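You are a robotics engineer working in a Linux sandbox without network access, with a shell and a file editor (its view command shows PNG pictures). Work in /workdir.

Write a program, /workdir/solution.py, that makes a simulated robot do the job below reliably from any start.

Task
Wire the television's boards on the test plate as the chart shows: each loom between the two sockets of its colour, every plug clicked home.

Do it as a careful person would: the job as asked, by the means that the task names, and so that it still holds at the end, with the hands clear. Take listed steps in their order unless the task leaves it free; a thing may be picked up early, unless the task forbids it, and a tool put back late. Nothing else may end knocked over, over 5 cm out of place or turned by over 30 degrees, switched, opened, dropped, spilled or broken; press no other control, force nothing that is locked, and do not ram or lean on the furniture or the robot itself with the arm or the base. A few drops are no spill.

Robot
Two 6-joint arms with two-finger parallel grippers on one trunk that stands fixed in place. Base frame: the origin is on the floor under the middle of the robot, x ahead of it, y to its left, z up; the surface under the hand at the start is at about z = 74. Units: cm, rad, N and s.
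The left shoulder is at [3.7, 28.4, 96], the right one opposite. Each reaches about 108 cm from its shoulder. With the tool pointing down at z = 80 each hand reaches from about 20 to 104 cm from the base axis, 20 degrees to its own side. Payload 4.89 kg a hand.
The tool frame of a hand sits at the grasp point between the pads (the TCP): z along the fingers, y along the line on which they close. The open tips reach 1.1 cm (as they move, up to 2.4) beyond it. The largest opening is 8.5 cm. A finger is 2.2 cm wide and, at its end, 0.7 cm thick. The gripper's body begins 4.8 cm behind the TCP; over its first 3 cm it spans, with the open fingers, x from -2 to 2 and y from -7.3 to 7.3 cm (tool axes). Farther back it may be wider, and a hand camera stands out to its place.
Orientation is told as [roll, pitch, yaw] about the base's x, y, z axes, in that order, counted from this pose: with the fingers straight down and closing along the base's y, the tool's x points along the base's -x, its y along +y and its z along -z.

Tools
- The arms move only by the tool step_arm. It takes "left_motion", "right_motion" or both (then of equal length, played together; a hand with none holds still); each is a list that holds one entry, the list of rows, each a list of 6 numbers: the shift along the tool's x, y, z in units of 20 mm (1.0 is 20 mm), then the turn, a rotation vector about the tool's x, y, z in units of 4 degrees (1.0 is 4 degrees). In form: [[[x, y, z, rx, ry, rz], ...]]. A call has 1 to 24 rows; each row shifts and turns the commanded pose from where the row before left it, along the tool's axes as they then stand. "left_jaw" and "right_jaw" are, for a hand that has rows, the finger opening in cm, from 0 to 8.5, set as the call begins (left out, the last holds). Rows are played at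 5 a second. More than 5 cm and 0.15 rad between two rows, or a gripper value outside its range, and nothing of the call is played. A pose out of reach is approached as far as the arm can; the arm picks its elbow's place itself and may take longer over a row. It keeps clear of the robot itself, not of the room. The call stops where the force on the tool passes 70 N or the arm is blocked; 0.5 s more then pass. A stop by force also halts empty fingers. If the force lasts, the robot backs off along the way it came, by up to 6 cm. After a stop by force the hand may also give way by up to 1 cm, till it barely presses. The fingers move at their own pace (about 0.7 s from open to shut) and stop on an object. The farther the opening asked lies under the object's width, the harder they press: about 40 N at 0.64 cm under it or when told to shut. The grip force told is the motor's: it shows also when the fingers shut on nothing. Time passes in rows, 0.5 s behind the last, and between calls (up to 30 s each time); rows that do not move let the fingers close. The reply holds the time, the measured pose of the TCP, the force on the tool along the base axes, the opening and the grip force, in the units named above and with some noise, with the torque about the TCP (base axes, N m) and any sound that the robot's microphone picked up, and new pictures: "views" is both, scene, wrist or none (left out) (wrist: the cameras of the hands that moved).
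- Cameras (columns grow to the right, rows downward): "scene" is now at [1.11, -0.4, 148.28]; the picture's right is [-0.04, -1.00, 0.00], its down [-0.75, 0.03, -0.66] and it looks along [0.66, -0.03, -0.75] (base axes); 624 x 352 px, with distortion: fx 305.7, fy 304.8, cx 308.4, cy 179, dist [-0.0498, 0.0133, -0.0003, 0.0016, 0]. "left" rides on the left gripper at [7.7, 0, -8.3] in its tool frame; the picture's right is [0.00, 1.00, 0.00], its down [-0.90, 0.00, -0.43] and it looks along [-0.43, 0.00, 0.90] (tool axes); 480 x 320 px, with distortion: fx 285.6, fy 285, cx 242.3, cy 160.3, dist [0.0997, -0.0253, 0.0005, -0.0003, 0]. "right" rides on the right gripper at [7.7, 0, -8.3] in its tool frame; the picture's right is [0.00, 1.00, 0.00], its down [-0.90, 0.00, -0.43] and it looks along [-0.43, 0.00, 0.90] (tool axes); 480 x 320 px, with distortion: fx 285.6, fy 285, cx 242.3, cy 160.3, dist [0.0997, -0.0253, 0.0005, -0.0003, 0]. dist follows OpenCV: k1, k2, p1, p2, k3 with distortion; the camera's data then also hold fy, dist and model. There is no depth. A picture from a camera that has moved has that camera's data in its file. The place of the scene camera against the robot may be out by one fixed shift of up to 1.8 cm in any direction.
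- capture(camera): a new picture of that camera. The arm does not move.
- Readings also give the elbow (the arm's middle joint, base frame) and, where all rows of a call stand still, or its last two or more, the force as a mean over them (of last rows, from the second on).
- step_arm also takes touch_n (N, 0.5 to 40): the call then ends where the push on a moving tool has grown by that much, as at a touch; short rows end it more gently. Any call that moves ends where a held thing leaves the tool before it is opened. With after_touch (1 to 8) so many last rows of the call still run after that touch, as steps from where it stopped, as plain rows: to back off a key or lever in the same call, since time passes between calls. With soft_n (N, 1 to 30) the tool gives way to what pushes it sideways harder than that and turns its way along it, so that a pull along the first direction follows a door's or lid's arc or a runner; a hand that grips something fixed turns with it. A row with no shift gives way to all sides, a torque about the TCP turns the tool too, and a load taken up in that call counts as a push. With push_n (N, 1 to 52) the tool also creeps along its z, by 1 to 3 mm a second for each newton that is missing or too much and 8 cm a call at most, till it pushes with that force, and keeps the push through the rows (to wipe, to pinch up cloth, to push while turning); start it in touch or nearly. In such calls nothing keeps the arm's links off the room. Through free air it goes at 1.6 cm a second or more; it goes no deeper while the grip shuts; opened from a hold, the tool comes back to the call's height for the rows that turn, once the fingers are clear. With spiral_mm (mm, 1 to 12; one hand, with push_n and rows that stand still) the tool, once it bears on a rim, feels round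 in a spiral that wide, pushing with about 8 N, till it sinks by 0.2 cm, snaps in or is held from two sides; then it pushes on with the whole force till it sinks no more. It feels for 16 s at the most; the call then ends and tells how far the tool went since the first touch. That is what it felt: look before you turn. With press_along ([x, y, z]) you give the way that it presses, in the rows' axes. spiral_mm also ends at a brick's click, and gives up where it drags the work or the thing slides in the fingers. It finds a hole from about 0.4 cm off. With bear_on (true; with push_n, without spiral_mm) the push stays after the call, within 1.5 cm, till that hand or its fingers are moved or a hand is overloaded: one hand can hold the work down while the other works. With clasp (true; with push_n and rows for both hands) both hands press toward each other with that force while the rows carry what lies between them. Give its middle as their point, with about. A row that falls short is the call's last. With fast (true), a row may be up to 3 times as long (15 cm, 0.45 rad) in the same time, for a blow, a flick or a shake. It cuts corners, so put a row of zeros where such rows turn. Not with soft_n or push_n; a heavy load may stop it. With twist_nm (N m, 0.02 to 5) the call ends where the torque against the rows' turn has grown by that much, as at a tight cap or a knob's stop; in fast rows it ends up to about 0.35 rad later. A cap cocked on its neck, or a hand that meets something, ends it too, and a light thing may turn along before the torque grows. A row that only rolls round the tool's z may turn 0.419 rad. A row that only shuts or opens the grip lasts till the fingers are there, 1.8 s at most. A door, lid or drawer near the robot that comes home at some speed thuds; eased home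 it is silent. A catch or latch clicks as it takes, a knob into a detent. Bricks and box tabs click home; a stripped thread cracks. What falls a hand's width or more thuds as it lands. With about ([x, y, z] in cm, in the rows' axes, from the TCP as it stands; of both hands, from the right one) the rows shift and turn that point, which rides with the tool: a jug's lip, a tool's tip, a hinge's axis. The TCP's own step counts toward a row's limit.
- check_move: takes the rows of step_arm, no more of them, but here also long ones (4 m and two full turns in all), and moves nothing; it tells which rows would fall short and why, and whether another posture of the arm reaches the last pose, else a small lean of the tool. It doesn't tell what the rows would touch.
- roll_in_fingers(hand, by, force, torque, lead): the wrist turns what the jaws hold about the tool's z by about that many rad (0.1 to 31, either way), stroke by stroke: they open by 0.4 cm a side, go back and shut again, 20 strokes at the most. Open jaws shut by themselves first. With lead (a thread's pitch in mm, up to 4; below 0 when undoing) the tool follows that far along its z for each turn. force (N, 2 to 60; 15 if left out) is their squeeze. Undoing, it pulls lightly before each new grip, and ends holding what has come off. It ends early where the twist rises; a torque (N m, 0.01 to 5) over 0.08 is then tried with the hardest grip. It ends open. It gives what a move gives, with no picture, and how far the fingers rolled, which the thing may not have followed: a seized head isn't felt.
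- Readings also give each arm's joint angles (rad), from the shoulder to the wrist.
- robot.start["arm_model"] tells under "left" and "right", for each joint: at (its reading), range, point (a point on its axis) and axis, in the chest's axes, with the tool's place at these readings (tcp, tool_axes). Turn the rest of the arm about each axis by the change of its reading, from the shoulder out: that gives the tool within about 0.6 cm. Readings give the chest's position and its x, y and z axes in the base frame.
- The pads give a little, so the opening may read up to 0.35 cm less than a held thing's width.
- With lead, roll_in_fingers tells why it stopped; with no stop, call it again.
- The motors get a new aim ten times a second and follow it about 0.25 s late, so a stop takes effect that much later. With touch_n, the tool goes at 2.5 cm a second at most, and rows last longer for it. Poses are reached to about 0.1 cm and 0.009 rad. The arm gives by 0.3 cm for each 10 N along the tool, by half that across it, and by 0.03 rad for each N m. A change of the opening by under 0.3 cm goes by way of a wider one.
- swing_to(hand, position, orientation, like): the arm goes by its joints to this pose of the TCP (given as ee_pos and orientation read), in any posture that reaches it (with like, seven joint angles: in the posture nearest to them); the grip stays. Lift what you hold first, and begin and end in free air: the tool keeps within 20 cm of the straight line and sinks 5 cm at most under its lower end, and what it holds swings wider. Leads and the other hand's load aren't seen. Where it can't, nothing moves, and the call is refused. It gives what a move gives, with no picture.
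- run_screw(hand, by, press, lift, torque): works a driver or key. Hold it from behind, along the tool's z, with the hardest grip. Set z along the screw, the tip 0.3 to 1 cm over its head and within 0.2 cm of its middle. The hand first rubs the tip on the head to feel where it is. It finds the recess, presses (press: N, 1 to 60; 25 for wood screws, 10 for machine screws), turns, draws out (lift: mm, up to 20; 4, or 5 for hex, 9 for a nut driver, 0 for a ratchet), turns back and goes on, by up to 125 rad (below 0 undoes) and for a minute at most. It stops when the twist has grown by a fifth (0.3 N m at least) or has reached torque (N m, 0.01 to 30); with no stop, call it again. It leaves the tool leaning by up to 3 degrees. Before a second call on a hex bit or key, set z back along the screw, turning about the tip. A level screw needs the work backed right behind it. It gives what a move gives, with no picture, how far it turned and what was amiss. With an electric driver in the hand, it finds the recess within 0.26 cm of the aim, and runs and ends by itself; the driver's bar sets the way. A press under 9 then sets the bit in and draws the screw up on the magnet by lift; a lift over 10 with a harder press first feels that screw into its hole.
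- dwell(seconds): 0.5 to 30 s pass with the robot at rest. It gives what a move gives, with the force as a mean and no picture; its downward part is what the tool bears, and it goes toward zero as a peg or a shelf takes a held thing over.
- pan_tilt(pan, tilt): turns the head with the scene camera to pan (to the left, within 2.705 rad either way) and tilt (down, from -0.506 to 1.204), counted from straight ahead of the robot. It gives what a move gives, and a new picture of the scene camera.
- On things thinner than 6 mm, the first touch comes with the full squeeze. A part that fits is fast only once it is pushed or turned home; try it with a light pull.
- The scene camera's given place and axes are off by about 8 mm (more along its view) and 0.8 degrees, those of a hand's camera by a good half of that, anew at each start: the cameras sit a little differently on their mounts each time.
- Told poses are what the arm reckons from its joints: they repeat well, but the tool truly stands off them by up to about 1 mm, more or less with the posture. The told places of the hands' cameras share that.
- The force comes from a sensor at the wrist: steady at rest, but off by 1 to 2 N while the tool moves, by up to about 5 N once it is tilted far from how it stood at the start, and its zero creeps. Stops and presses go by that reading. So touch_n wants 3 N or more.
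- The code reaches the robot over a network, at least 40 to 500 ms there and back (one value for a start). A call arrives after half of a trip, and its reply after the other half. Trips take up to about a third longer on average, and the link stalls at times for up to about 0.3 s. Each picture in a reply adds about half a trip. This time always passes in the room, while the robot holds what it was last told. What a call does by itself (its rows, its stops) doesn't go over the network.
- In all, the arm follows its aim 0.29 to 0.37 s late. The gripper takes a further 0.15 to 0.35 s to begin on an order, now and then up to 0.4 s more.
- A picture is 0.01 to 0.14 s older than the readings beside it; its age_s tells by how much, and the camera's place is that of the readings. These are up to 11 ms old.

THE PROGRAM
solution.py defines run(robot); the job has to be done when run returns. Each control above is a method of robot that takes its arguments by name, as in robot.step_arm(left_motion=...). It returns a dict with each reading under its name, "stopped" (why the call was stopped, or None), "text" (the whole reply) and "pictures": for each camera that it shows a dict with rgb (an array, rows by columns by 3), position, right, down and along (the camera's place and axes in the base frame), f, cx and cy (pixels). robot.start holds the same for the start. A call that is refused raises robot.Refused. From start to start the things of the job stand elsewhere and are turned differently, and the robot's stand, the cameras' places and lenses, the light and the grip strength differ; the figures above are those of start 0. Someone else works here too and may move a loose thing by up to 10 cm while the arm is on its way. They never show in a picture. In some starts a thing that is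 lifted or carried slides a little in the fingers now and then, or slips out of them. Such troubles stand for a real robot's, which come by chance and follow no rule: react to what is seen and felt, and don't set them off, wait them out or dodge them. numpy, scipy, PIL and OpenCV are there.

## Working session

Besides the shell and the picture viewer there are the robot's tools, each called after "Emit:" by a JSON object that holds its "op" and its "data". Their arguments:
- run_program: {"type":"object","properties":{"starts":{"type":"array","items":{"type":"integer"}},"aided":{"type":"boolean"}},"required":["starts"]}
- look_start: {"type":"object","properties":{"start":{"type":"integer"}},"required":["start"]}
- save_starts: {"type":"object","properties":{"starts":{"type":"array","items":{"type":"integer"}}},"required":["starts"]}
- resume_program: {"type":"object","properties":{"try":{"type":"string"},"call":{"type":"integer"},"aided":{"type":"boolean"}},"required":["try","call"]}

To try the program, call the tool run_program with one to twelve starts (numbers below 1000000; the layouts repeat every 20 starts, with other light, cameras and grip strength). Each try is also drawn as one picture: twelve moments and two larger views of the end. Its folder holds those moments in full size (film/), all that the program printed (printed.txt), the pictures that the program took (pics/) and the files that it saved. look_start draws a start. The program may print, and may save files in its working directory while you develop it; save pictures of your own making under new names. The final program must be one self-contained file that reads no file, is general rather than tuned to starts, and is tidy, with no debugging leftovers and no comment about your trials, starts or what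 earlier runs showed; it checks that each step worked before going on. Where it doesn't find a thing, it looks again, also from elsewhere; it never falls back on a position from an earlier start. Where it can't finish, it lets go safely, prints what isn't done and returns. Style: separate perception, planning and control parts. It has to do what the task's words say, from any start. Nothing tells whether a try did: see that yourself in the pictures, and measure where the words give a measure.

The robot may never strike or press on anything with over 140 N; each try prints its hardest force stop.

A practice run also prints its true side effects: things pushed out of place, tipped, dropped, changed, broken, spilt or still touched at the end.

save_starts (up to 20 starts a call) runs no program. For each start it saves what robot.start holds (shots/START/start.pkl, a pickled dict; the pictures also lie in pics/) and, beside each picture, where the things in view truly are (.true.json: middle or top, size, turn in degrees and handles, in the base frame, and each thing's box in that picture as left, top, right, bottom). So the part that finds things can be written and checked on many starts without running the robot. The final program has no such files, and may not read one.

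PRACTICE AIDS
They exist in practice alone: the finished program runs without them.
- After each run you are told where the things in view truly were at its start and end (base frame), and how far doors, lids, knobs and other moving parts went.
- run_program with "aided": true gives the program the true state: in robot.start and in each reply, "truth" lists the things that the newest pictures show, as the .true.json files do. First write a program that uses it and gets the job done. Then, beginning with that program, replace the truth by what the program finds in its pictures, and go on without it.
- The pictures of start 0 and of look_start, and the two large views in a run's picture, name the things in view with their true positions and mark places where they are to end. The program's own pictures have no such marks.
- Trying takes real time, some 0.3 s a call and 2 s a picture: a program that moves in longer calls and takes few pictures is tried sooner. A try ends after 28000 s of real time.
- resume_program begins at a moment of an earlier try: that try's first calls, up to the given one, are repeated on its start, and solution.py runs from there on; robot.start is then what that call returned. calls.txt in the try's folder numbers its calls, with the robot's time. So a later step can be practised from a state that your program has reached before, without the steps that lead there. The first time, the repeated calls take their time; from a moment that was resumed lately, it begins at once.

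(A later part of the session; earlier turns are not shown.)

```bash
cd /workdir && cat src/c_plug.py
```

```text
# Hue (degrees), its tolerance and the least saturation of each loom's plastic.
LOOM_TINT = {"orange": (21.5, 7, 0.52), "green": (141, 30, 0.33), "blue": (220, 10, 0.47),
             "yellow": (52, 12, 0.46), "red": (2, 10, 0.48)}


def plastic_likeness(rgb, colour):
    """How like a loom's plastic each pixel is.  Bright ones may be paler, or have a channel cut off."""
    own_hue, tolerance, least = LOOM_TINT[colour]
    _, saturation, value = np.moveaxis(cv2.cvtColor(rgb, cv2.COLOR_RGB2HSV), -1, 0)
    cut_off = rgb * step_up((rgb - 0.96) / 0.015)
    hues = np.array([cv2.cvtColor(rgb + lost * cut_off, cv2.COLOR_RGB2HSV)[..., 0] for lost in (0, 0.2, 0.4)])
    off_hue = abs((hues - own_hue + 180) % 360 - 180).min(0)
    least = least - 0.35 * np.maximum(value - 0.72, 0)
    return step_up(3 - 3 * off_hue / tolerance) * step_up((saturation - least) / 0.08) * step_up(value * 20 - 3)


def cues(view, colour):
    """Two images: how like body, tongue and boot each pixel is, and the picture smoothed."""
    if colour not in view.cues:
        smooth = cv2.GaussianBlur(view.rgb, (0, 0), 0.6) / 255
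        _, saturation, value = np.moveaxis(cv2.cvtColor(smooth, cv2.COLOR_RGB2HSV), -1, 0)
        body = plastic_likeness(smooth, colour)
        tongue = step_up((0.27 - saturation) / 0.1) * np.clip(value / 0.7, 0, 1)
        boot = step_up((0.38 - value) / 0.1) * (1 - body * 0.7)
        view.cues[colour] = (np.dstack([body, tongue, boot]).astype(np.float32), np.sqrt(smooth))
    return view.cues[colour]


def clear_of_cloth(views, plate, colour, points):
    """The points that are not by the cloth: a patch of a loom's colour that is far too big for a plug."""
    grid = level_grid(plate, np.arange(-45, 45, 0.5), np.arange(-80, 80, 0.5), 1.0)
    for view in views if colour == CLOTH_COLOUR else ():
        seen = cv2.blur(sample(cues(view, colour)[0][..., 0], view.project(grid)), (3, 3))
        patches = (seen > 0.4) & beside_plate(plate, grid, 3)
        cloth = grid[cv2.erode(patches.astype(np.uint8), np.ones((9, 9))) > 0]
        if len(cloth):
            points = points[cKDTree(cloth[:, :2]).query(points[:, :2])[0] > 8]
    return points


def box_outline(low, high, counts, beyond=-9.0):
    """Points on a box's edges: place, way of the edge, the two faces' normals, length stood for."""
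    rows = []
    for k, count in enumerate(counts):
        i, j = (k + 1) % 3, (k + 2) % 3
        for si, sj, n in itertools.product((-1, 1), (-1, 1), range(count)):
            point = (low + high) / 2
            point[i] += si * (high[i] - low[i]) / 2
            point[j] += sj * (high[j] - low[j]) / 2
            point[k] = low[k] + (n + 0.5) / count * (high[k] - low[k])
            if point[2] > beyond + 0.01:
                rows.append((point, np.eye(3)[k], si * np.eye(3)[i], sj * np.eye(3)[j], (high - low)[k] / count))
    return [np.array(column, np.float32) for column in zip(*rows)]


def box_skin(low, high, counts):
    """Points on a box's four long faces: place, normal, area stood for."""
    rows = []
    for k, sign in itertools.product((0, 1), (-1, 1)):
        i = 1 - k
        for m, n in itertools.product(range(counts[i]), range(counts[2])):
            point = (low + high) / 2
            point[k] += sign * (high[k] - low[k]) / 2
            point[i] = low[i] + (m + 0.5) / counts[i] * (high[i] - low[i])
            point[2] = low[2] + (n + 0.5) / counts[2] * (high[2] - low[2])
            rows.append((point, sign * np.eye(3)[k], (high - low)[[i, 2]].prod() / counts[i] / counts[2]))
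    return [np.array(column, np.float32) for column in zip(*rows)]


def edge_kinds(to_eye, first, second):
    """For edges between faces with these normals: whether each is on the outline, and how well it shows as a crease."""
    facing = [(to_eye * normal).sum(-1) / np.linalg.norm(to_eye, axis=-1) for normal in (first, second)]
    return (facing[0] > 0) ^ (facing[1] > 0), np.clip(4 * np.minimum(*facing) - 0.6, 0, 1)


def distinct_fits(fits):
    """The best of (pose, score) pairs at each place, the best first."""
    kept = []
    for pose, score in sorted(fits, key=lambda fit: -fit[1]):
        if all(np.linalg.norm(pose.p - other.p) > 1.3 for other, _ in kept):
            kept.append((pose, score))
    return kept


class PlugModel:
    """Scores many poses of one colour's plug at once against pictures."""

    def __init__(self, colour):
        self.colour, self.half = colour, PLUG_WIDTH[colour] / 2
        body = (np.array([-PLUG_HALF_THICK, -self.half, PLUG_BACK]), np.array([PLUG_HALF_THICK, self.half, PLUG_FRONT]))
        tongue = (np.array([-0.3, 0.17 - self.half, PLUG_FRONT]), np.array([0.3, self.half - 0.17, PLUG_TIP]))
        self.body_outline, self.body_skin = box_outline(*body, (2, 4, 4)), box_skin(*body, (2, 4, 4))
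        self.tongue_outline, self.tongue_skin = box_outline(*tongue, (1, 3, 1), PLUG_FRONT), box_skin(*tongue, (1, 3, 2))
        self.fine_outlines = (box_outline(*body, (3, 8, 8)), box_outline(*tongue, (1, 5, 2), PLUG_FRONT))
        self.lead = np.outer([-1.55, -2.0, -2.5, -3.0, -3.6], Z).astype(np.float32)
        self.axis = np.array([[0, 0, -0.9], [0, 0, 0.2], [0, 0.7 * self.half, -0.35], [0, -0.7 * self.half, -0.35],
                              [0, 0, 1.1], [0, 0, -1.6], [0, 0, -2.3]], np.float32)

    def unhidden(self, points, eye, end):
        """Whether points beyond the body's end face at z = `end` show past the body."""
        way = eye - points
        share = (end - points[..., 2]) / np.where(abs(way[..., 2]) < 1e-4, 1e-4, way[..., 2])
        cross = points[..., :2] + share[..., None] * way[..., :2]
        return (share < 0) | (abs(cross[..., 0]) > PLUG_HALF_THICK) | (abs(cross[..., 1]) > self.half)

    def glance(self, views, p, R):
        """A quick, rough score."""
        total = 0
        for view in views:
            seen = sample(cues(view, self.colour)[0], view.project(p[:, None] + self.axis @ R.transpose(0, 2, 1)))
            total = total + (0.5 * seen[:, :4, 0].mean(1) + 0.25 * (seen[:, 4, 1] - seen[:, 4, 0])
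                             + 0.1 * seen[:, 5, 2] + 0.15 * seen[:, 6, 0])
        return total / len(views)

    def score(self, views, p, R, slack=0.0):
        """From 0 to about 0.8; edges may be off by `slack`."""
        return np.mean([self.score_in(view, p, R, slack) for view in views], axis=0)

    def score_in(self, view, p, R, slack):
        likeness, smooth = cues(view, self.colour)
        eye = np.einsum("nji,nj->ni", R, view.pose.p - p)[:, None].astype(np.float32)
        sight = eye / np.linalg.norm(eye, axis=-1, keepdims=True)
        reach = max(slack, 1.3 / view.scale_at(p.mean(0)))

        def pixels(points):
            return view.project(p[:, None] + points @ R.transpose(0, 2, 1))

        def contrast(a, b):
            change = np.linalg.norm(sample(smooth, a) - sample(smooth, b), axis=-1)
            return change / (change + 0.1)

        def mean(values, weights, doubt=1e-3):
            return ((values * weights).sum(1) + 0.3 * doubt) / (weights.sum(1) + doubt)

        def outline(points, way, first, second, length):
            """Pixels on both sides of a box's edges, and their weights as its outline and as its creases."""
            out = np.cross(way, eye - points)
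            out *= (np.sign((out * (first + second)).sum(-1)) / (np.linalg.norm(out, axis=-1) + 1e-6))[..., None]
            weights = length * np.linalg.norm(np.cross(way, sight), axis=-1)
            rim, crease = edge_kinds(eye - points, first, second)
            return pixels(points - reach * out), pixels(points + reach * out), weights * rim, weights * crease

        def skin(points, normal, area):
            return sample(likeness, pixels(points)), area * np.maximum((normal * sight).sum(-1), 0)

        inner, outer, weights, crease_weights = outline(*self.body_outline)
        inside, outside, step = sample(likeness, inner)[..., 0], sample(likeness, outer)[..., 0], contrast(inner, outer)
        edge = mean((0.3 + 0.7 * inside) * step * (1 - 0.35 * outside), weights)
        crease = mean(step * inside * outside, crease_weights, 0.7) - 0.3
        seen, weights = skin(*self.body_skin)
        body = mean(seen[..., 0], weights)
        inner, outer, weights, _ = outline(*self.tongue_outline)
        weights *= self.unhidden(self.tongue_outline[0], eye, PLUG_FRONT)
        tongue_edge = mean(contrast(inner, outer) * (1 - sample(likeness, inner)[..., 0]), weights, 0.3)
        seen, weights = skin(*self.tongue_skin)
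        tongue = mean(0.7 * seen[..., 1] + 0.3 - seen[..., 0] * 0.6,
                      weights * self.unhidden(self.tongue_skin[0], eye, PLUG_FRONT), 0.1)
        across = np.cross(Z, sight)
        across *= (0.25 + reach * 1.5) / (np.linalg.norm(across, axis=-1, keepdims=True) + 1e-6)
        middle = pixels(self.lead)
        seen = sample(likeness, middle)
        ridge = np.minimum(*(contrast(middle, pixels(self.lead + s * across)) for s in (-1, 1)))
        shown = self.unhidden(self.lead, eye, PLUG_BACK) * np.array([1, 1, 1, 0.7, 0.4])
        boot = mean(seen[:, :1, 2], shown[:, :1], 0.1)
        lead = mean((seen[..., 0] * (0.3 + ridge))[:, 1:], shown[:, 1:], 0.3)
        return 0.42 * edge + 0.12 * crease + 0.18 * body + 0.14 * tongue + 0.08 * tongue_edge + 0.05 * boot + 0.13 * lead

    def refine(self, views, pose, spread, rounds=9, count=120):
        """The best pose near a given one, and its score; `spread` is the doubt of each twist part."""
        spread = np.asarray(spread, float)
        dice = np.random.default_rng(0)
        twists, centre, cover = np.zeros((1, 6)), np.zeros(6), np.diag(spread ** 2)
        for k in range(rounds):
            twists = np.vstack([twists, dice.multivariate_normal(centre, cover, count * (3 if k == 0 else 1))])
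            slack = min(0.25, math.sqrt(np.trace(cover[:3, :3]) / 3))
            scores = self.score(views, pose.apply(twists[:, :3]), pose.R @ turn(twists[:, 3:]), slack)
            scores -= 0.002 * np.sum((twists / np.maximum(spread, 1e-6)) ** 2, axis=1)
            twists = twists[np.argsort(-scores)[:count // 8]]
            cover = 0.35 * cover + 0.8 * np.cov(twists.T)
            centre = twists[:count // 16].mean(0)
        best = pose.nudged(centre)
        return self.polish(views, best, spread), float(self.score(views, best.p[None], best.R[None])[0])

    def outline_from(self, eye):
        """Points on the outline as seen from `eye`, their outward ways and which cue lies inside."""
        rows = []
        for cue, (points, way, first, second, _) in enumerate(self.fine_outlines):
            rim, crease = edge_kinds(eye - points, first, second)
            shown = rim & self.unhidden(points, eye, PLUG_FRONT) if cue else rim | (crease > 0.7)
            out = np.cross(way, eye - points)
            out *= (np.sign((out * (first + second)).sum(-1)) / np.linalg.norm(out, axis=-1))[:, None]
            rows.append((points[shown], out[shown], np.full(shown.sum(), cue)))
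        lead = np.outer(np.linspace(-1.9, -3.1, 4), Z)
        lead = lead[self.unhidden(lead, eye, PLUG_BACK)]
        for sign in (-1, 1):
            out = np.tile(sign * unit(np.cross(Z, eye)), (len(lead), 1))
            rows.append((lead + LEAD_RADIUS * out, out, np.zeros(len(lead), int)))
        return [np.concatenate(column) for column in zip(*rows)]

    def edges_seen(self, view, pose):
        """Outline points, with the pixel at which each edge really shows and the edge's normal there."""
        likeness, smooth = cues(view, self.colour)
        points, out, cue = self.outline_from(pose.local(view.pose.p))
        at = view.project(pose.apply(points))
        normal = view.project(pose.apply(points + 0.05 * out)) - at
        normal /= np.linalg.norm(normal, axis=-1, keepdims=True) + 1e-9
        steps = np.arange(-5, 5.01, 0.5)
        line = at[:, None] + steps[:, None] * normal[:, None]
        tones, within = sample(smooth, line) ** 2, sample(likeness, line)[np.arange(len(cue)), :-8, cue]
        change, steps = np.linalg.norm(tones[:, 6:-2] - tones[:, 2:-6], axis=-1), steps[4:-4]
        merit = change * (0.1 + within) * np.exp(-(steps / 3) ** 2)
        weights = change ** 3 * (abs(steps - steps[np.argmax(merit, axis=1)][:, None]) < 1.6) + 1e-12
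        offset = (weights * steps).sum(1) / weights.sum(1)
        good = (merit.max(1) > 0.03) & view.shows(at, 5)
        return points[good], (at + offset[:, None] * normal)[good], normal[good]

    def polish(self, views, pose, spread):
        """A good fit drawn onto the edges that the pictures show."""
        spread = np.asarray(spread, float)
        amounts = np.zeros(6)
        for _ in range(3):
            edges = [self.edges_seen(view, pose.nudged(amounts * spread)) for view in views]

            def misfit(x):
                at = pose.nudged(x * spread)
                return np.concatenate([x] + [((view.project(at.apply(points)) - pixels) * normals).sum(1) / 0.5
                                             for view, (points, pixels, normals) in zip(views, edges)])

            amounts = least_squares(misfit, amounts, loss="cauchy", max_nfev=8).x
        return pose.nudged(amounts * spread)

    def search(self, views, p, R, spread, most):
        """Up to `most` distinct fits, the best first, grown from the most promising of many poses."""
        keep = np.argsort(-self.glance(views, p, R))[:2000]
        p, R = p[keep], R[keep]
        scores = self.score(views, p, R, 0.25)
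        fits = []
        while len(fits) < most and len(p) and scores.max() > 0.3:
            k = np.argmax(scores)
            fits.append(self.refine(views, Pose(p[k], R[k]), spread))
            scores[(np.linalg.norm(p - p[k], axis=1) < 1.0) & (R[:, :, 2] @ R[k, :, 2] > 0.7)] = 0
        return distinct_fits(fits)

    def clearest(self, views, plug):
        """The views but for the one that shows the plug worst."""
        return sorted(views, key=lambda view: -self.score([view], plug.p[None], plug.R[None], 0.15)[0])[:-1]

    def solid(self, views, points):
        """The points that lie within a patch of the plug's colour in every view."""
        for view in views:
            if len(points):
                width = max(1, round(0.6 * view.scale_at(points.mean(0))))
                patch = cv2.blur(cues(view, self.colour)[0][..., 0], (width, width))
                points = points[sample(patch, view.project(points)) > 0.6]
        return points


def plug_axes(tongue, face):
    return np.column_stack([face, np.cross(tongue, face), tongue])


# The doubt of a plug's pose, along and about its own axes, where a fit begins.
LYING_SPREAD = (0, 0.2, 0.2, 0.12, 0, 0)
FREE_SPREAD = (0.25, 0.25, 0.25, 0.2, 0.2, 0.25)
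NEAR_SPREAD = (0.12, 0.12, 0.12, 0.1, 0.1, 0.15)
HELD_SPREAD = (0.005, 0.08, 0.3, 0.08, 0.002, 0.01)
SURE_FIT, FAIR_FIT = 0.55, 0.49


@dataclass(frozen=True)
class Loom:
    """A loom that is not plugged in: its two plugs, points along its lead, and how well it was seen."""
    plugs: tuple
    lead: np.ndarray
    merit: float


def find_lying(model, views, points):
    """Fits of plugs that lie flat with their middles near any of the given points."""
    points = model.solid(views, points)
    if not len(points):
        return []
    axes = turn(np.outer(np.radians(np.arange(0, 360, 15)), Z)) @ plug_axes(X, Z)
    return model.search(views, np.repeat(points, len(axes), 0), np.tile(axes, (len(points), 1, 1)), LYING_SPREAD, 6)


def settled(model, views, fit, table):
    """A fit that all but lies on the table, made to lie flat on it."""
    plug, score = fit
    if abs(plug.R[2, 2]) < 0.45 and plug.p[2] < table + 1.0:
        flat = Pose(np.append(plug.p[:2], table + PLUG_HALF_THICK), plug_axes(unit(plug.R[:, 2] * [1, 1, 0]), Z))
        flat, flat_score = model.refine(views, flat, LYING_SPREAD)
        if flat_score > score - 0.04:
            return flat, max(score, flat_score)
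    return fit


def find_anyhow(model, views, points, table, is_free):
    """Fits of plugs that stand, lean or lie, the best first; one of three or more views may miss a plug.

    `points` are the places to try; `is_free` tells which places can hold a plug's middle.
    """
    dice, fits = np.random.default_rng(0), []
    for pair in itertools.combinations(views, 2):
        places = model.solid(pair, points)
        places = places[is_free(places)] if len(places) else places
        if not len(places):
            continue
        axes = Rotation.from_quat(dice.normal(size=(min(150000, 600 * len(places)), 4))).as_matrix()
        axes = axes[axes[:, 2, 2] < 0.25]
        for plug, score in model.search(pair, places[dice.integers(len(places), size=len(axes))], axes, FREE_SPREAD, 8):
            clear = pair
            if score > 0.45:
                clear = model.clearest(views, plug) if len(views) > 2 else pair
                spun = (plug.nudged([0, 0, 0, 0, 0, k * math.pi / 4]) for k in range(4))
                plug, score = max((model.refine(clear, pose, NEAR_SPREAD) for pose in spun), key=lambda fit: fit[1])
            plug, score = settled(model, clear, (plug, score), table)
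            lowest = plug.apply(model.body_outline[0])[:, 2].min()
            if score > 0.45 and plug.R[2, 2] < 0.45 and lowest > table - 0.3 and is_free(plug.p[None])[0]:
                fits.append((plug, score))
    return distinct_fits(fits)


def height_in_socket(model, view, seat):
    """How far above `seat` the plug in a socket stands, and how well it shows there."""
    heights = np.arange(-0.2, 1.1, 0.05)
    scores = model.score([view], seat.p + np.outer(heights, Z), np.tile(seat.R, (len(heights), 1, 1)), 0.1)
    return float(heights[np.argmax(scores)]), float(scores.max())


def trace_lead(view, colour, plug):
    """Points along the half of a lying loom's lead that begins at this plug."""
    step, turns = 0.6, np.radians(np.arange(-24, 25, 4))
    tint = colourness(cv2.GaussianBlur(view.rgb, (0, 0), 0.8), colour)
    tint = (tint * (0.5 + 0.5 * cv2.dilate(cues(view, colour)[0][..., 0], np.ones((3, 3))))).astype(np.float32)
    start = plug.apply([0, 0, PLUG_BACK - 0.3])
    paths = np.array([[[start[0], start[1], plug.p[2] - PLUG_HALF_THICK + LEAD_RADIUS]]])
    headings, merits = np.array([math.atan2(-plug.R[1, 2], -plug.R[0, 2])]), np.zeros(1)
    for _ in range(round(LEAD_LENGTH / 2 / step)):
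        ahead = headings[:, None] + turns
        ends = paths[:, -1:] + step * np.stack([np.cos(ahead), np.sin(ahead), 0 * ahead], -1)
        gains = merits[:, None] + sample(tint, view.project(ends)) - 60 * turns ** 2
        path, bend = np.unravel_index(np.argsort(-gains, axis=None)[:150], gains.shape)
        paths = np.concatenate([paths[path], ends[path, bend][:, None]], axis=1)
        headings, merits = ahead[path, bend], gains[path, bend]
    return paths[0]


def find_loom(model, view, points):
    """The loom that lies flat with its plugs near the given points, or None."""
    fits = [(plug, score, trace_lead(view, model.colour, plug))
            for plug, score in find_lying(model, [view], points)[:4] if score > 0.45]
    looms = []
    for (first, score_1, half_1), (second, score_2, half_2) in itertools.combinations(fits, 2):
        apart = np.linalg.norm(half_1[-3:, None] - half_2[-3:], axis=-1).min()
        merit = (score_1 + score_2) / 2 - 0.015 * min(apart, 6)
        if merit > FAIR_FIT and np.linalg.norm(first.p - second.p) < LEAD_LENGTH + 4:
            looms.append(Loom((first, second), np.vstack([half_1, half_2]), merit))
    return max(looms, key=lambda loom: loom.merit, default=None)
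```

```bash
cd /workdir && cat src/e_plan.py
```

```text
# =============================================================================================
# PLANNING
# =============================================================================================

TOOL_DOWN = np.diag([-1.0, 1.0, -1.0])
CAMERA_AT = np.array([7.7, 0.0, -8.3])
CAMERA_ALONG = unit([-0.43, 0.0, 0.90])
OTHER_FACE = Pose(np.zeros(3), turn(math.pi * Z))  # a plug is the same from both faces
WIDE_OPEN = 8.5
RUN_UP = 7.0        # the straight way to a grasp, along the fingers
HOVER = 2.5         # a held plug waits this high over its seat
TRAVEL_HEIGHT = 24.0

# Where a loom's second plug can be stood, from its first socket and along the plate's axes.
STANDS = {"blue": ((1.5, 8.2),), "green": ((-2.8, -7.3),), "orange": ((0, -8.8),),
          "yellow": ((0, 8.5), (0, -8.0)), "red": ((-0.3, -9.0),)}
SPARE_STANDS = tuple(itertools.product((0, -3, 3, -6, 6), (-8.5, 8.5, -5.5, 5.5)))
# Seen from a plug that is held tongue-down, its twin hangs this far aside and below.
HANG_ASIDE, HANG_BELOW = 4.0, 13.6


def tool_axes(yaw, lean):
    """Tool axes with the fingers pointing down and, by `lean`, towards the heading `yaw` (degrees)."""
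    return turn(math.radians(yaw) * Z) @ turn(-math.radians(lean) * Y) @ TOOL_DOWN


def camera_pose(target, distance, axes):
    """The tool pose with these axes from which the hand camera looks at `target`."""
    return Pose(np.asarray(target, float) - axes @ (CAMERA_ALONG * distance + CAMERA_AT), axes)


def between(start, end, step=3.0, angle=0.12):
    """Evenly spaced poses from one pose (left out) to another."""
    distance, spin = start.gap(end)
    count = max(1, math.ceil(distance / step), math.ceil(spin / angle))
    return [start.towards(end, (k + 1) / count) for k in range(count)]


def along(poses, step=3.0, angle=0.25):
    return poses[:1] + [pose for a, b in zip(poses, poses[1:]) for pose in between(a, b, step, angle)]


def backed(tool, by=RUN_UP):
    return tool.shifted(-by * tool.R[:, 2])


def at_height(pose, z):
    return pose.shifted((z - pose.p[2]) * Z)


def finger_reach(opening):
    """How far the fingertips stand beyond the TCP."""
    return 2.44 - 1.32 * ((opening - 1.5) / 7) ** 2


@functools.lru_cache(maxsize=None)
def hand_shape(opening):
    """The hand as balls in the tool frame, one a row: x, y, z, radius."""
    tip, gap = finger_reach(opening), opening / 2
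    balls = [(0, 0, z, 3.9) for z in (-9, -12.5, -16, -19)] + [(0, 0, -23.8, 4.6)]
    balls += [(8.0, 0, -9.5, 2.1), (5.0, 0, -10, 1.2), (-5.0, 0, -8.5, 2.2)]  # the camera, its stalk, the block opposite
    for sign in (-1, 1):
        balls += [(0, sign * (gap + 1.5), -3.8, 2), (0, sign * 4.9, -6.5, 2)]
        for back, x, y in itertools.product((0, 0.4, 0.9, 1.6, 2.6), np.linspace(-1.1, 1.1, 5), (0, 0.4, 0.8)):
            balls.append((x, sign * (gap + y), tip - back, 0))
        for back, x in itertools.product((0.55, 1.0, 1.5, 2.1, 2.8, 3.5, 4.3, 5.1), (-0.9, 0, 0.9)):
            out = np.interp(back, (0.55, 1.8, 3.4, 5.1), (1.45, 1.8, 2.4, 3.1))
            balls.append((x, sign * (gap + out), tip - back, 0))
    return np.array(balls)


def box_in(frame, low, high):
    low, high = np.array(low, float), np.array(high, float)
    return Pose(frame.apply((low + high) / 2), frame.R), (high - low) / 2


def plug_box(colour, plug):
    half = PLUG_WIDTH[colour] / 2
    return box_in(plug, (-PLUG_HALF_THICK, -half, PLUG_BACK), (PLUG_HALF_THICK, half, PLUG_TIP))


def lead_between(first, second, sway=np.zeros(3)):
    """Points along the curve that a lead takes between its two plugs."""
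    ends = [plug.apply(PLUG_BACK * Z) for plug in (first, second)]
    pull = 0.72 * math.sqrt(max(LEAD_LENGTH ** 2 - np.sum((ends[0] - ends[1]) ** 2), 0)) - 0.4 * np.linalg.norm(sway)
    bends = [end - pull * plug.R[:, 2] + sway for end, plug in zip(ends, (first, second))]
    t = np.linspace(0, 1, 30)[:, None]
    return (1 - t) ** 3 * ends[0] + 3 * (1 - t) * t * ((1 - t) * bends[0] + t * bends[1]) + t ** 3 * ends[1]


def seat_pose(plate, colour, k):
    """Where a plug is when it is home in a socket."""
    return plate @ Pose(np.array(SOCKETS[colour][k]) + PLUG_FRONT * Z, plug_axes(-Z, -X))


def fixed_boxes(plate, chart):
    """The plate with all that stands on it, and the chart (or the strip where it may be)."""
    boxes = [box_in(plate, (x0, y0, -1), (x1, y1, top)) for x0, x1, y0, y1, top in PLATE_PARTS]
    for colour, _, mouth in all_sockets():
        half = np.array([SOCKET_HALF_THICK, PLUG_WIDTH[colour] / 2 + SOCKET_WALL, 0])
        boxes.append(box_in(plate, mouth - half - 2 * Z, mouth + half))
    foot = plate @ (chart or plate_pose(PLATE_HALF[0] + 3, 0, 0, 0))
    half = CHART_HALF_WIDTH + (1 if chart else 12)
    boxes.append(box_in(foot.nudged([0, 0, 0, 0, CHART_LEAN, 0]), (-0.8, -half, -1), (14, half, CHART_LENGTH + 2)))
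    return boxes


class Room:
    """What the hand keeps off: the table, boxes and lying leads, and arched leads, which give way."""

    def __init__(self, table, boxes, leads=(), arches=()):
        self.table, self.boxes, self.leads, self.arches = table, list(boxes), list(leads), list(arches)
        self.middles, self.axes, self.halves = map(np.array, zip(*((f.p, f.R, half) for f, half in self.boxes)))
        self.lead_tree, self.arch_tree = (cKDTree(np.vstack([[0, 0, -999], *lines])) for lines in (leads, arches))

    def plus(self, boxes=(), leads=(), arches=()):
        return Room(self.table, self.boxes + list(boxes), self.leads + list(leads), self.arches + list(arches))

    def box_gap(self, points):
        """Each point's distance from the nearest box; below zero inside one."""
        over = abs(np.einsum("nbi,bij->nbj", points[:, None] - self.middles, self.axes)) - self.halves
        return (np.linalg.norm(np.maximum(over, 0), axis=-1) + np.minimum(over.max(-1), 0)).min(1)

    def lead_gap(self, points):
        return float(self.lead_tree.query(points)[0].min())

    def gap(self, tools, opening):
        """The hand's least distance from firm things.  The table is well known and may be neared."""
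        shape = hand_shape(opening)
        points = np.vstack([tool.apply(shape[:, :3]) for tool in tools])
        gaps = np.min([self.box_gap(points), points[:, 2] - self.table + 0.4,
                       self.lead_tree.query(points)[0] - LEAD_RADIUS], axis=0)
        return float(np.min(gaps - np.tile(shape[:, 3], len(tools))))

    def arch_gaps(self, tools, opening):
        shape = hand_shape(opening)
        return np.array([np.min(self.arch_tree.query(tool.apply(shape[:, :3]))[0] - shape[:, 3]) for tool in tools])

    def brush(self, tools, opening):
        """How much the hand comes among the arches on its way through these poses."""
        return float(np.maximum(1.5 - self.arch_gaps(tools, opening), 0).sum())

    def free(self, tools, opening, margin):
        return self.arch_gaps(tools, opening).min() > margin and self.gap(tools, opening) > margin

    def way_out(self, tool, opening):
        """Waypoints that draw the hand back.  From under an arch it first slips out low and sideways."""
        def trouble(way):
            tools, rising = along([tool] + way, 1.5)[2:], between(*([tool] + way)[-2:], 1.5)
            return (self.brush(rising, opening) + 0.1 * self.brush(tools, opening) + 0.3 * len(tools)
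                    + 10 * max(0.5 - self.gap(tools, opening), 0))

        clear, well_clear = (tool.nudged(times * np.array([1.35, 0, -1.9, 0, 0, 0])) for times in (1, 2.5))
        beside = [clear.nudged([0, aside, 0, 0, 0, 0]) for aside in (-8, -5, 5, 8)]
        ways = [[backed(tool, RUN_UP + 2)], [well_clear, backed(well_clear, 5)]]
        return min(ways + [[clear, out, backed(out)] for out in beside], key=trouble)

    def route(self, start, goal, opening):
        """Waypoints for an empty hand: straight where that is free, else over the top."""
        if self.free(along([start, goal]), opening, 2.0):
            return [goal]
        top = self.table + TRAVEL_HEIGHT
        return [at_height(start, max(start.p[2], top)), at_height(goal, max(goal.p[2], top)), goal]


@dataclass(frozen=True)
class Grasp:
    """The tool in the plug's frame, the width between the shut pads, and the play at each open one."""
    hold: Pose
    width: float
    play: float
    cost: float

    @property
    def jaw(self):
        return round(self.width + 2 * self.play, 2)


def slanted(tip, slant, width):
    """A hold across the plug's y, the fingers slanted by `slant` from its face towards its tongue."""
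    sin, cos = math.sin(slant), math.cos(slant)
    axes = np.array([[sin, 0, -cos], [0, 1, 0], [cos, 0, sin]])
    return Pose(np.array(tip) - finger_reach(width) * axes[:, 2], axes)


@functools.lru_cache(maxsize=None)
def side_grasps(colour):
    """Grasps by a plug's narrow sides that leave the pads clear of the socket, the best first."""
    width, grasps = PLUG_WIDTH[colour], []
    side = np.array(list(itertools.product(np.linspace(-0.45, 0.45, 10), [0], np.linspace(-1.3, 0.6, 20))))
    for degrees, spare, out in itertools.product((48, 55, 62, 70), (0.4, 0.6, 0.85, 1.1), (0.25, 0.4, 0.48, 0.6)):
        slant = math.radians(degrees)
        hold = slanted((out, 0, PLUG_FRONT - spare - (SOCKET_HALF_THICK - out) / math.tan(slant)), slant, width)
        on_pad = hold.local(side)
        covered = np.mean((abs(on_pad[:, 0]) < 1.1) & (on_pad[:, 2] < finger_reach(width)))
        for play in (0.65, 0.5, 0.35):
            cost = 0.7 * (0.6 - covered) + 0.008 * abs(degrees - 55) + (0.65 - play) ** 2 * 1.5
            grasps.append(Grasp(hold, width, play, cost))
    return sorted(grasps, key=lambda grasp: grasp.cost)


@functools.lru_cache(maxsize=None)
def lead_grasps():
    """Pinches, from all sides, of the straight piece of lead behind a plug."""
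    grasps = []
    for behind, degrees, spin, (deep, play, cost) in itertools.product(
            (0.3, 2.0, 3.5), (0, 25, 50), range(0, 360, 20),
            ((1.6, 0.9, 0), (0.9, 0.6, 0.15), (0.4, 0.55, 0.3), (0.4, 0.35, 0.45))):
        slant = math.radians(degrees)
        tip = (1.1 * math.sin(slant) - deep, 0, PLUG_BACK - behind - 1.1 * math.cos(slant))
        hold = Pose(np.zeros(3), turn(math.radians(spin) * Z)) @ slanted(tip, slant, 2 * LEAD_RADIUS)
        grasps.append(Grasp(hold, 2 * LEAD_RADIUS, play, cost + 0.06 * behind + 0.002 * degrees))
    return grasps


def best_grasp(room, plug, goal, grasps):
    """The grasp with the best balance of room and firmness, both at `plug` and at `goal`; or None."""
    enough, best = 0.45, (-math.inf, None)
    for grasp in grasps:
        if enough - grasp.cost <= best[0]:
            break
        tool = plug @ grasp.hold
        gap = room.gap([tool], grasp.jaw)
        if gap > 0 and min(gap, enough) - grasp.cost > best[0]:
            gap = min(gap, room.gap([goal @ grasp.hold] + [backed(tool, by) for by in (1, 3, RUN_UP)], grasp.jaw))
            if gap > 0 and min(gap, enough) - grasp.cost > best[0]:
                best = (min(gap, enough) - grasp.cost, grasp)
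    return best[1]


def stand_pose(room, colour, seat, stand):
    """A plug on its tongue at `stand` from a seat, let down onto what is there."""
    pose = at_height(seat.nudged([-stand[0], stand[1], 0, 0, 0, 0]), room.table + PLUG_TIP)
    corners = np.array(list(itertools.product((-0.3, 0.3), PLUG_WIDTH[colour] * np.array([-0.4, 0, 0.4]), [PLUG_TIP])))
    while room.box_gap(pose.apply(corners)).min() < 0:
        pose = pose.shifted(0.1 * Z)
    return pose


def choose_stand(room, colour, seat, other_seat):
    """A place beside `seat` from which a standing plug can be taken to the other seat."""
    def hand_at(stand):
        plug = stand_pose(room, colour, seat, stand)
        grasp = plug.p[2] < seat.p[2] + 1 and best_grasp(room, plug, other_seat, side_grasps(colour))
        return grasp and [plug @ grasp.hold, backed(plug @ grasp.hold, 3)]

    for stand in STANDS[colour]:
        if hand_at(stand):
            return stand
    hands = {stand: hand_at(stand) for stand in SPARE_STANDS}
    return min((stand for stand in hands if hands[stand]), default=STANDS[colour][0],
               key=lambda stand: room.brush(hands[stand], 3.0) + 0.2 * math.dist(stand, STANDS[colour][0]))


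def faces(plug, like):
    """The plug's two equal poses, the one whose face is nearer to `like`'s first."""
    return sorted((plug, plug @ OTHER_FACE), key=lambda pose: pose.gap(like)[1])


def face_up(plug):
    return plug if plug.R[2, 0] > 0 else plug @ OTHER_FACE


def lead_plug(plugs, stand):
    """A lying loom's plugs, first the one that, stood up, has its twin on the side of the stand."""
    first, second = map(face_up, plugs)
    aside = first.local(second.p)[1] - second.local(first.p)[1]
    return (first, second) if aside * stand[1] > 0 else (second, first)


def lies_ready(plug, twin, table):
    """Whether a loom lies flat on the table in a U, its plugs side by side."""
    _, aside, ahead = plug.local(twin.p)
    return (min(plug.R[2, 0], twin.R[2, 0]) > 0.85 and max(plug.p[2], twin.p[2]) < table + 1.3
            and plug.R[:, 2] @ twin.R[:, 2] > 0.6 and 2.5 < abs(aside) < 9 and abs(ahead) < 3.5)


def stand_up(plug, twin, swing):
    """Plug poses that raise a lying loom's U upright, close to the table, and lift it.

    The U also swings about the twin, by `swing` degrees, so that the wrist comes towards the robot.
    """
    heading = unit(plug.R[:, 2] * [1, 1, 0])
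    spin = turn(math.copysign(math.radians(swing), heading[1]) * Z)
    upright = Pose(twin.p + spin @ (plug.p - twin.p) + 2.5 * Z, spin @ plug_axes(-Z, heading))
    return [plug.shifted(1.5 * Z), upright, upright.shifted(16 * Z)]


def pick_plans(room, colour, plug, twin, seat, margin=0.5):
    """Ways to take a lying loom and stand it up, as (grasp, plug poses), the plainest first."""
    grasp = best_grasp(room.plus([plug_box(colour, twin)]), plug, seat, side_grasps(colour))
    for swing in (0, 15, 30, 45, 60) if grasp else ():
        rise = stand_up(plug, twin, swing)
        tools = along([pose @ grasp.hold for pose in rise])
        if room.free(tools, grasp.width, 0.3) and room.free(tools[4:], grasp.width, margin):
            yield grasp, rise


def carry_routes(room, start, seat, stand, grasp):
    """Plug poses from a lifted loom to over its first socket, setting the twin on its stand; the best first."""
    side = math.copysign(1, stand[1])
    over = seat.shifted(seat.R @ [-stand[0], stand[1] - side * HANG_ASIDE, 0])
    landing = [over.shifted(16 * Z), over.shifted(3.5 * Z), seat.shifted(HOVER * Z)]
    hanging = np.array([[0, side * 4.7, below] for below in np.linspace(0, HANG_BELOW + PLUG_TIP, 6)])
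    routes = []
    for height, inwards in itertools.product((23, 28, 34), (0, 7, 14)):
        top = room.table + height
        route = [start, at_height(start.shifted(-inwards * X), top), at_height(over, top)]
        poses = along(route)
        points = np.vstack([pose.apply(hanging) for pose in poses])
        gap = min(room.box_gap(points).min(), room.arch_tree.query(points)[0].min() - 2,
                  room.gap([pose @ grasp.hold for pose in poses], grasp.width))
        routes.append((0.02 * (height + inwards) - min(gap, 3.0), route[1:] + landing))
    return [route for _, route in sorted(routes, key=lambda entry: entry[0])]


def fetch_route(room, plug, seat, grasp):
    """Plug poses from where a loom's second plug stands to over its socket."""
    def trouble(route):
        poses = along(route, 1.5)
        tools = [pose @ grasp.hold for pose in poses]
        gap = min(room.gap(tools, grasp.width), room.box_gap(np.array([pose.apply(PLUG_TIP * Z) for pose in poses])).min())
        return room.brush(tools, grasp.width) + 0.05 * len(poses) + 10 * max(0.8 - gap, 0)

    routes = []
    for rise, back, share in itertools.product((0.5, 3, 6), (0, 2), (0, 0.6, 1)):
        top = max(seat.p[2] + HOVER, plug.p[2] + 1.5) + rise
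        corner = seat.shifted(seat.R @ [back, share * seat.local(plug.p)[1], 0])
        routes.append([at_height(plug, top), at_height(corner, top), seat.shifted(HOVER * Z)])
    return min(routes, key=trouble)


def shift_plans(room, moves, least_height):
    """Ways to move a plug by its lead, as (grasp, plug poses), the best first.

    `moves` are the (start, goal, cost) to choose from.
    """
    plans = []
    for start, goal, cost in moves:
        top = max(start.p[2] + 1, goal.p[2] + 1, room.table + least_height)
        while room.box_gap(np.array([at_height(pose, top).p for pose in along([start, goal], 1.0)])).min() < 1.5:
            top += 0.5
        path = [start, at_height(start, top), at_height(goal, top), goal]
        for grasp in lead_grasps():
            ends = [start @ grasp.hold, goal @ grasp.hold]
            gap = room.gap(ends, grasp.jaw) if max(tool.R[2, 2] for tool in ends) < -0.45 else 0
            if gap <= 0:
                continue
            tools = along([backed(ends[0])] + [pose @ grasp.hold for pose in path] + [backed(ends[1])], 4, 0.5)
            awkward = sum(0.3 * abs(tool.R[2, 1]) + 0.3 * max(-tool.R[0, 2], 0) + 0.1 * tool.R[0, 0] for tool in ends)
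            if room.gap(tools, grasp.jaw) > 0:
                plans.append((cost + grasp.cost + awkward + 0.05 * room.brush(tools, grasp.jaw) - min(gap, 0.6), grasp, path))
    return [plan[1:] for plan in sorted(plans, key=lambda plan: plan[0])]


def standing_moves(plug, seated, stand):
    """Moves that put a fallen plug back on its stand with the bend of its lead towards the seated plug."""
    side = math.copysign(1, stand.local(seated.p)[1])
    start = min(faces(plug, stand), key=lambda pose: pose.gap(stand)[1] - 0.25 * np.clip(side * pose.local(seated.p)[1], -4, 4))
    return [(start, stand.nudged([0, 0, 0, 0, 0, spin]), abs(spin) / 3) for spin in (0, -0.45, 0.45)]


def lying_places(room, plate, colour, plug, twin, stand):
    """Pairs of poses beside the plate to which a loom's plugs can be moved for picking; the nearest first."""
    aside = math.copysign(PLUG_WIDTH[colour] + 3.2, stand[1])
    side = math.copysign(1, plate.local(plug.p + twin.p - plate.p)[1])
    pairs = []
    for x, y, heading in itertools.product(np.arange(-26, 21, 1.5), np.arange(22, 37, 1.5), range(45, 136, 15)):
        tongue = turn(-side * math.radians(heading) * Z) @ X
        first = plate @ Pose(np.array([x, side * y, PLUG_HALF_THICK]), plug_axes(tongue, Z))
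        pairs.append((first, first.shifted(aside * first.R[:, 1])))
    if lies_ready(plug, plug.shifted(aside * plug.R[:, 1]), room.table):
        pairs.append((plug, plug.shifted(aside * plug.R[:, 1])))
    if lies_ready(twin, twin.shifted(aside * twin.R[:, 1]), room.table):
        pairs.append((twin.shifted(-aside * twin.R[:, 1]), twin))

    def effort(pair):
        return sum(np.linalg.norm(new.p - old.p) + 5 * np.linalg.norm(new.R[:, 2] - old.R[:, 2])
                   for new, old in zip(pair, (plug, twin)))

    for first, second in sorted(pairs, key=effort):
        middles, lead = np.array([first.p, second.p]), lead_between(first, second)
        if min(room.box_gap(middles).min(), room.lead_gap(middles)) > 3.0 and room.box_gap(lead).min() > 0.8 < room.lead_gap(lead):
            plan = next(pick_plans(room, colour, first, second, seat_pose(plate, colour, 0), 1.5), None)
            if plan:
                yield (first, second), plan


def viewpoints(room, target, opening):
    """Free tool poses that show `target`: low and near ones first, each well apart from the one before."""
    options = []
    for yaw, (distance, lean) in itertools.product(range(-75, 76, 15), ((23, 30), (28, 20), (33, 5))):
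        pose = camera_pose(target, distance, tool_axes(yaw, lean))
        if room.free([pose], opening, 1.5):
            options.append((0.1 * distance + 0.015 * abs(abs(yaw) - 25), pose))
    taken = []
    while options:
        def worth(option):
            sight = option[1].R @ CAMERA_ALONG
            apart = min((math.acos(min(1.0, sight @ other.R @ CAMERA_ALONG)) for other in taken), default=0)
            return 4 * min(apart, 0.8) - option[0]

        taken.append(options.pop(max(range(len(options)), key=lambda k: worth(options[k])))[1])
        yield taken[-1]
```

```bash
cd /workdir && cat src/f_arm.py
```

```text
# =============================================================================================
# CONTROL
# =============================================================================================

class Trouble(Exception):
    """A step did not work."""


def rows_from(start, poses):
    """The rows of step_arm that lead from `start` through the poses."""
    steps = (a.inverse() @ b for a, b in zip([start] + poses, poses))
    return [[float(v) for v in (*step.p / 2, *np.degrees(rotvec_of(step.R)) / 4)] for step in steps]


class Arm:
    """One arm.  It keeps its commanded pose and, to be able to go back, the trail of earlier ones."""

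    def __init__(self, robot, hand, readings):
        self.robot, self.hand, self.readings = robot, hand, readings
        self.side = 1 if hand == "left" else -1
        self.aim, self.jaw, self.trail = self.pose, WIDE_OPEN, []
        self.heard, self.held_width = [], None

    @property
    def pose(self):
        spin = Rotation.from_euler("xyz", self.readings[self.hand + "_orientation"]).as_matrix()
        return Pose(np.array(self.readings[self.hand + "_ee_pos"], float), spin @ TOOL_DOWN)

    @property
    def force(self):
        return np.array(self.readings[self.hand + "_wrist_force"], float)

    @property
    def opening(self):
        return self.readings[self.hand + "_grip_width"]

    def reaches(self, poses):
        """Whether the arm can go through these poses, in straight lines from where it is."""
        try:
            reply = self.robot.check_move(**{self.hand + "_motion": [rows_from(self.aim, list(poses))]})
        except self.robot.Refused:
            return False
        return "short" not in reply["text"]

    def play(self, poses, jaw=None, rest=0, **feel):
        """Play poses, one a row, then `rest` still rows.  Returns why it stopped early, or None."""
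        poses = list(poses)
        poses += [poses[-1] if poses else self.aim] * rest
        for first in range(0, len(poses), 24):
            part = poses[first:first + 24]
            order = {self.hand + "_motion": [rows_from(self.aim, part)], **feel}
            if jaw is not None:
                order[self.hand + "_jaw"] = self.jaw = float(jaw)
                self.held_width = None
            try:
                reply = self.robot.step_arm(**order)
            except self.robot.Refused as refusal:
                raise Trouble(f"the {self.hand} arm refused a move: {refusal}")
            self.readings.update(reply)
            self.heard += [line for line in reply["text"].splitlines() if "heard" in line]
            stopped = reply["stopped"] or ("out of reach" if "out of reach" in reply["text"] else None)
            self.aim = self.pose if stopped or "push_n" in feel else part[-1]
            if self.held_width and self.opening < self.held_width - 0.2:
                self.held_width, stopped = None, "what it held has slipped"
            if stopped:
                return stopped
        return None

    def go(self, waypoints, step=3.0, angle=0.12, **options):
        """Straight from waypoint to waypoint; anything that stops the arm is Trouble."""
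        poses = [self.aim]
        for waypoint in waypoints:
            poses += between(poses[-1], waypoint, step, angle)
        stopped = self.play(poses[1:], **options)
        if stopped:
            self.trail += poses[:1 + min(range(len(poses)), key=lambda k: sum(poses[k].gap(self.aim)))]
            raise Trouble(f"the {self.hand} arm was stopped: {stopped}")
        self.trail += poses[:-1]

    def retrace(self, raised):
        """Back along the trail, so much higher."""
        trail, self.trail = self.trail[::-1], []
        self.go([pose.shifted(raised * Z) for pose in trail], step=2.0)
        self.trail = []

    def set_jaw(self, jaw):
        self.play([], jaw=jaw, rest=6)

    def grip(self, width):
        """Shut the fingers on a thing of this width; from here on a slip stops the arm."""
        self.set_jaw(0)
        self.trail = []
        if not -0.25 < self.opening - width < (0.12 if width > 1 else 0.4):
            raise Trouble(f"the fingers shut to {self.opening:.2f} cm on a width of {width:.2f} cm")
        self.held_width = self.opening

    def press_down(self, spiral_mm):
        """Feel for the hole under the held thing and press it in.  Returns whether it clicked."""
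        before = len(self.heard)
        self.play([], rest=5, push_n=22, spiral_mm=spiral_mm, press_along=[float(v) for v in self.aim.R.T @ -Z])
        return any("snap" in sound or "click" in sound for sound in self.heard[before:])

    def picture(self):
        return self.robot.capture(camera=self.hand)["pictures"][self.hand]
```

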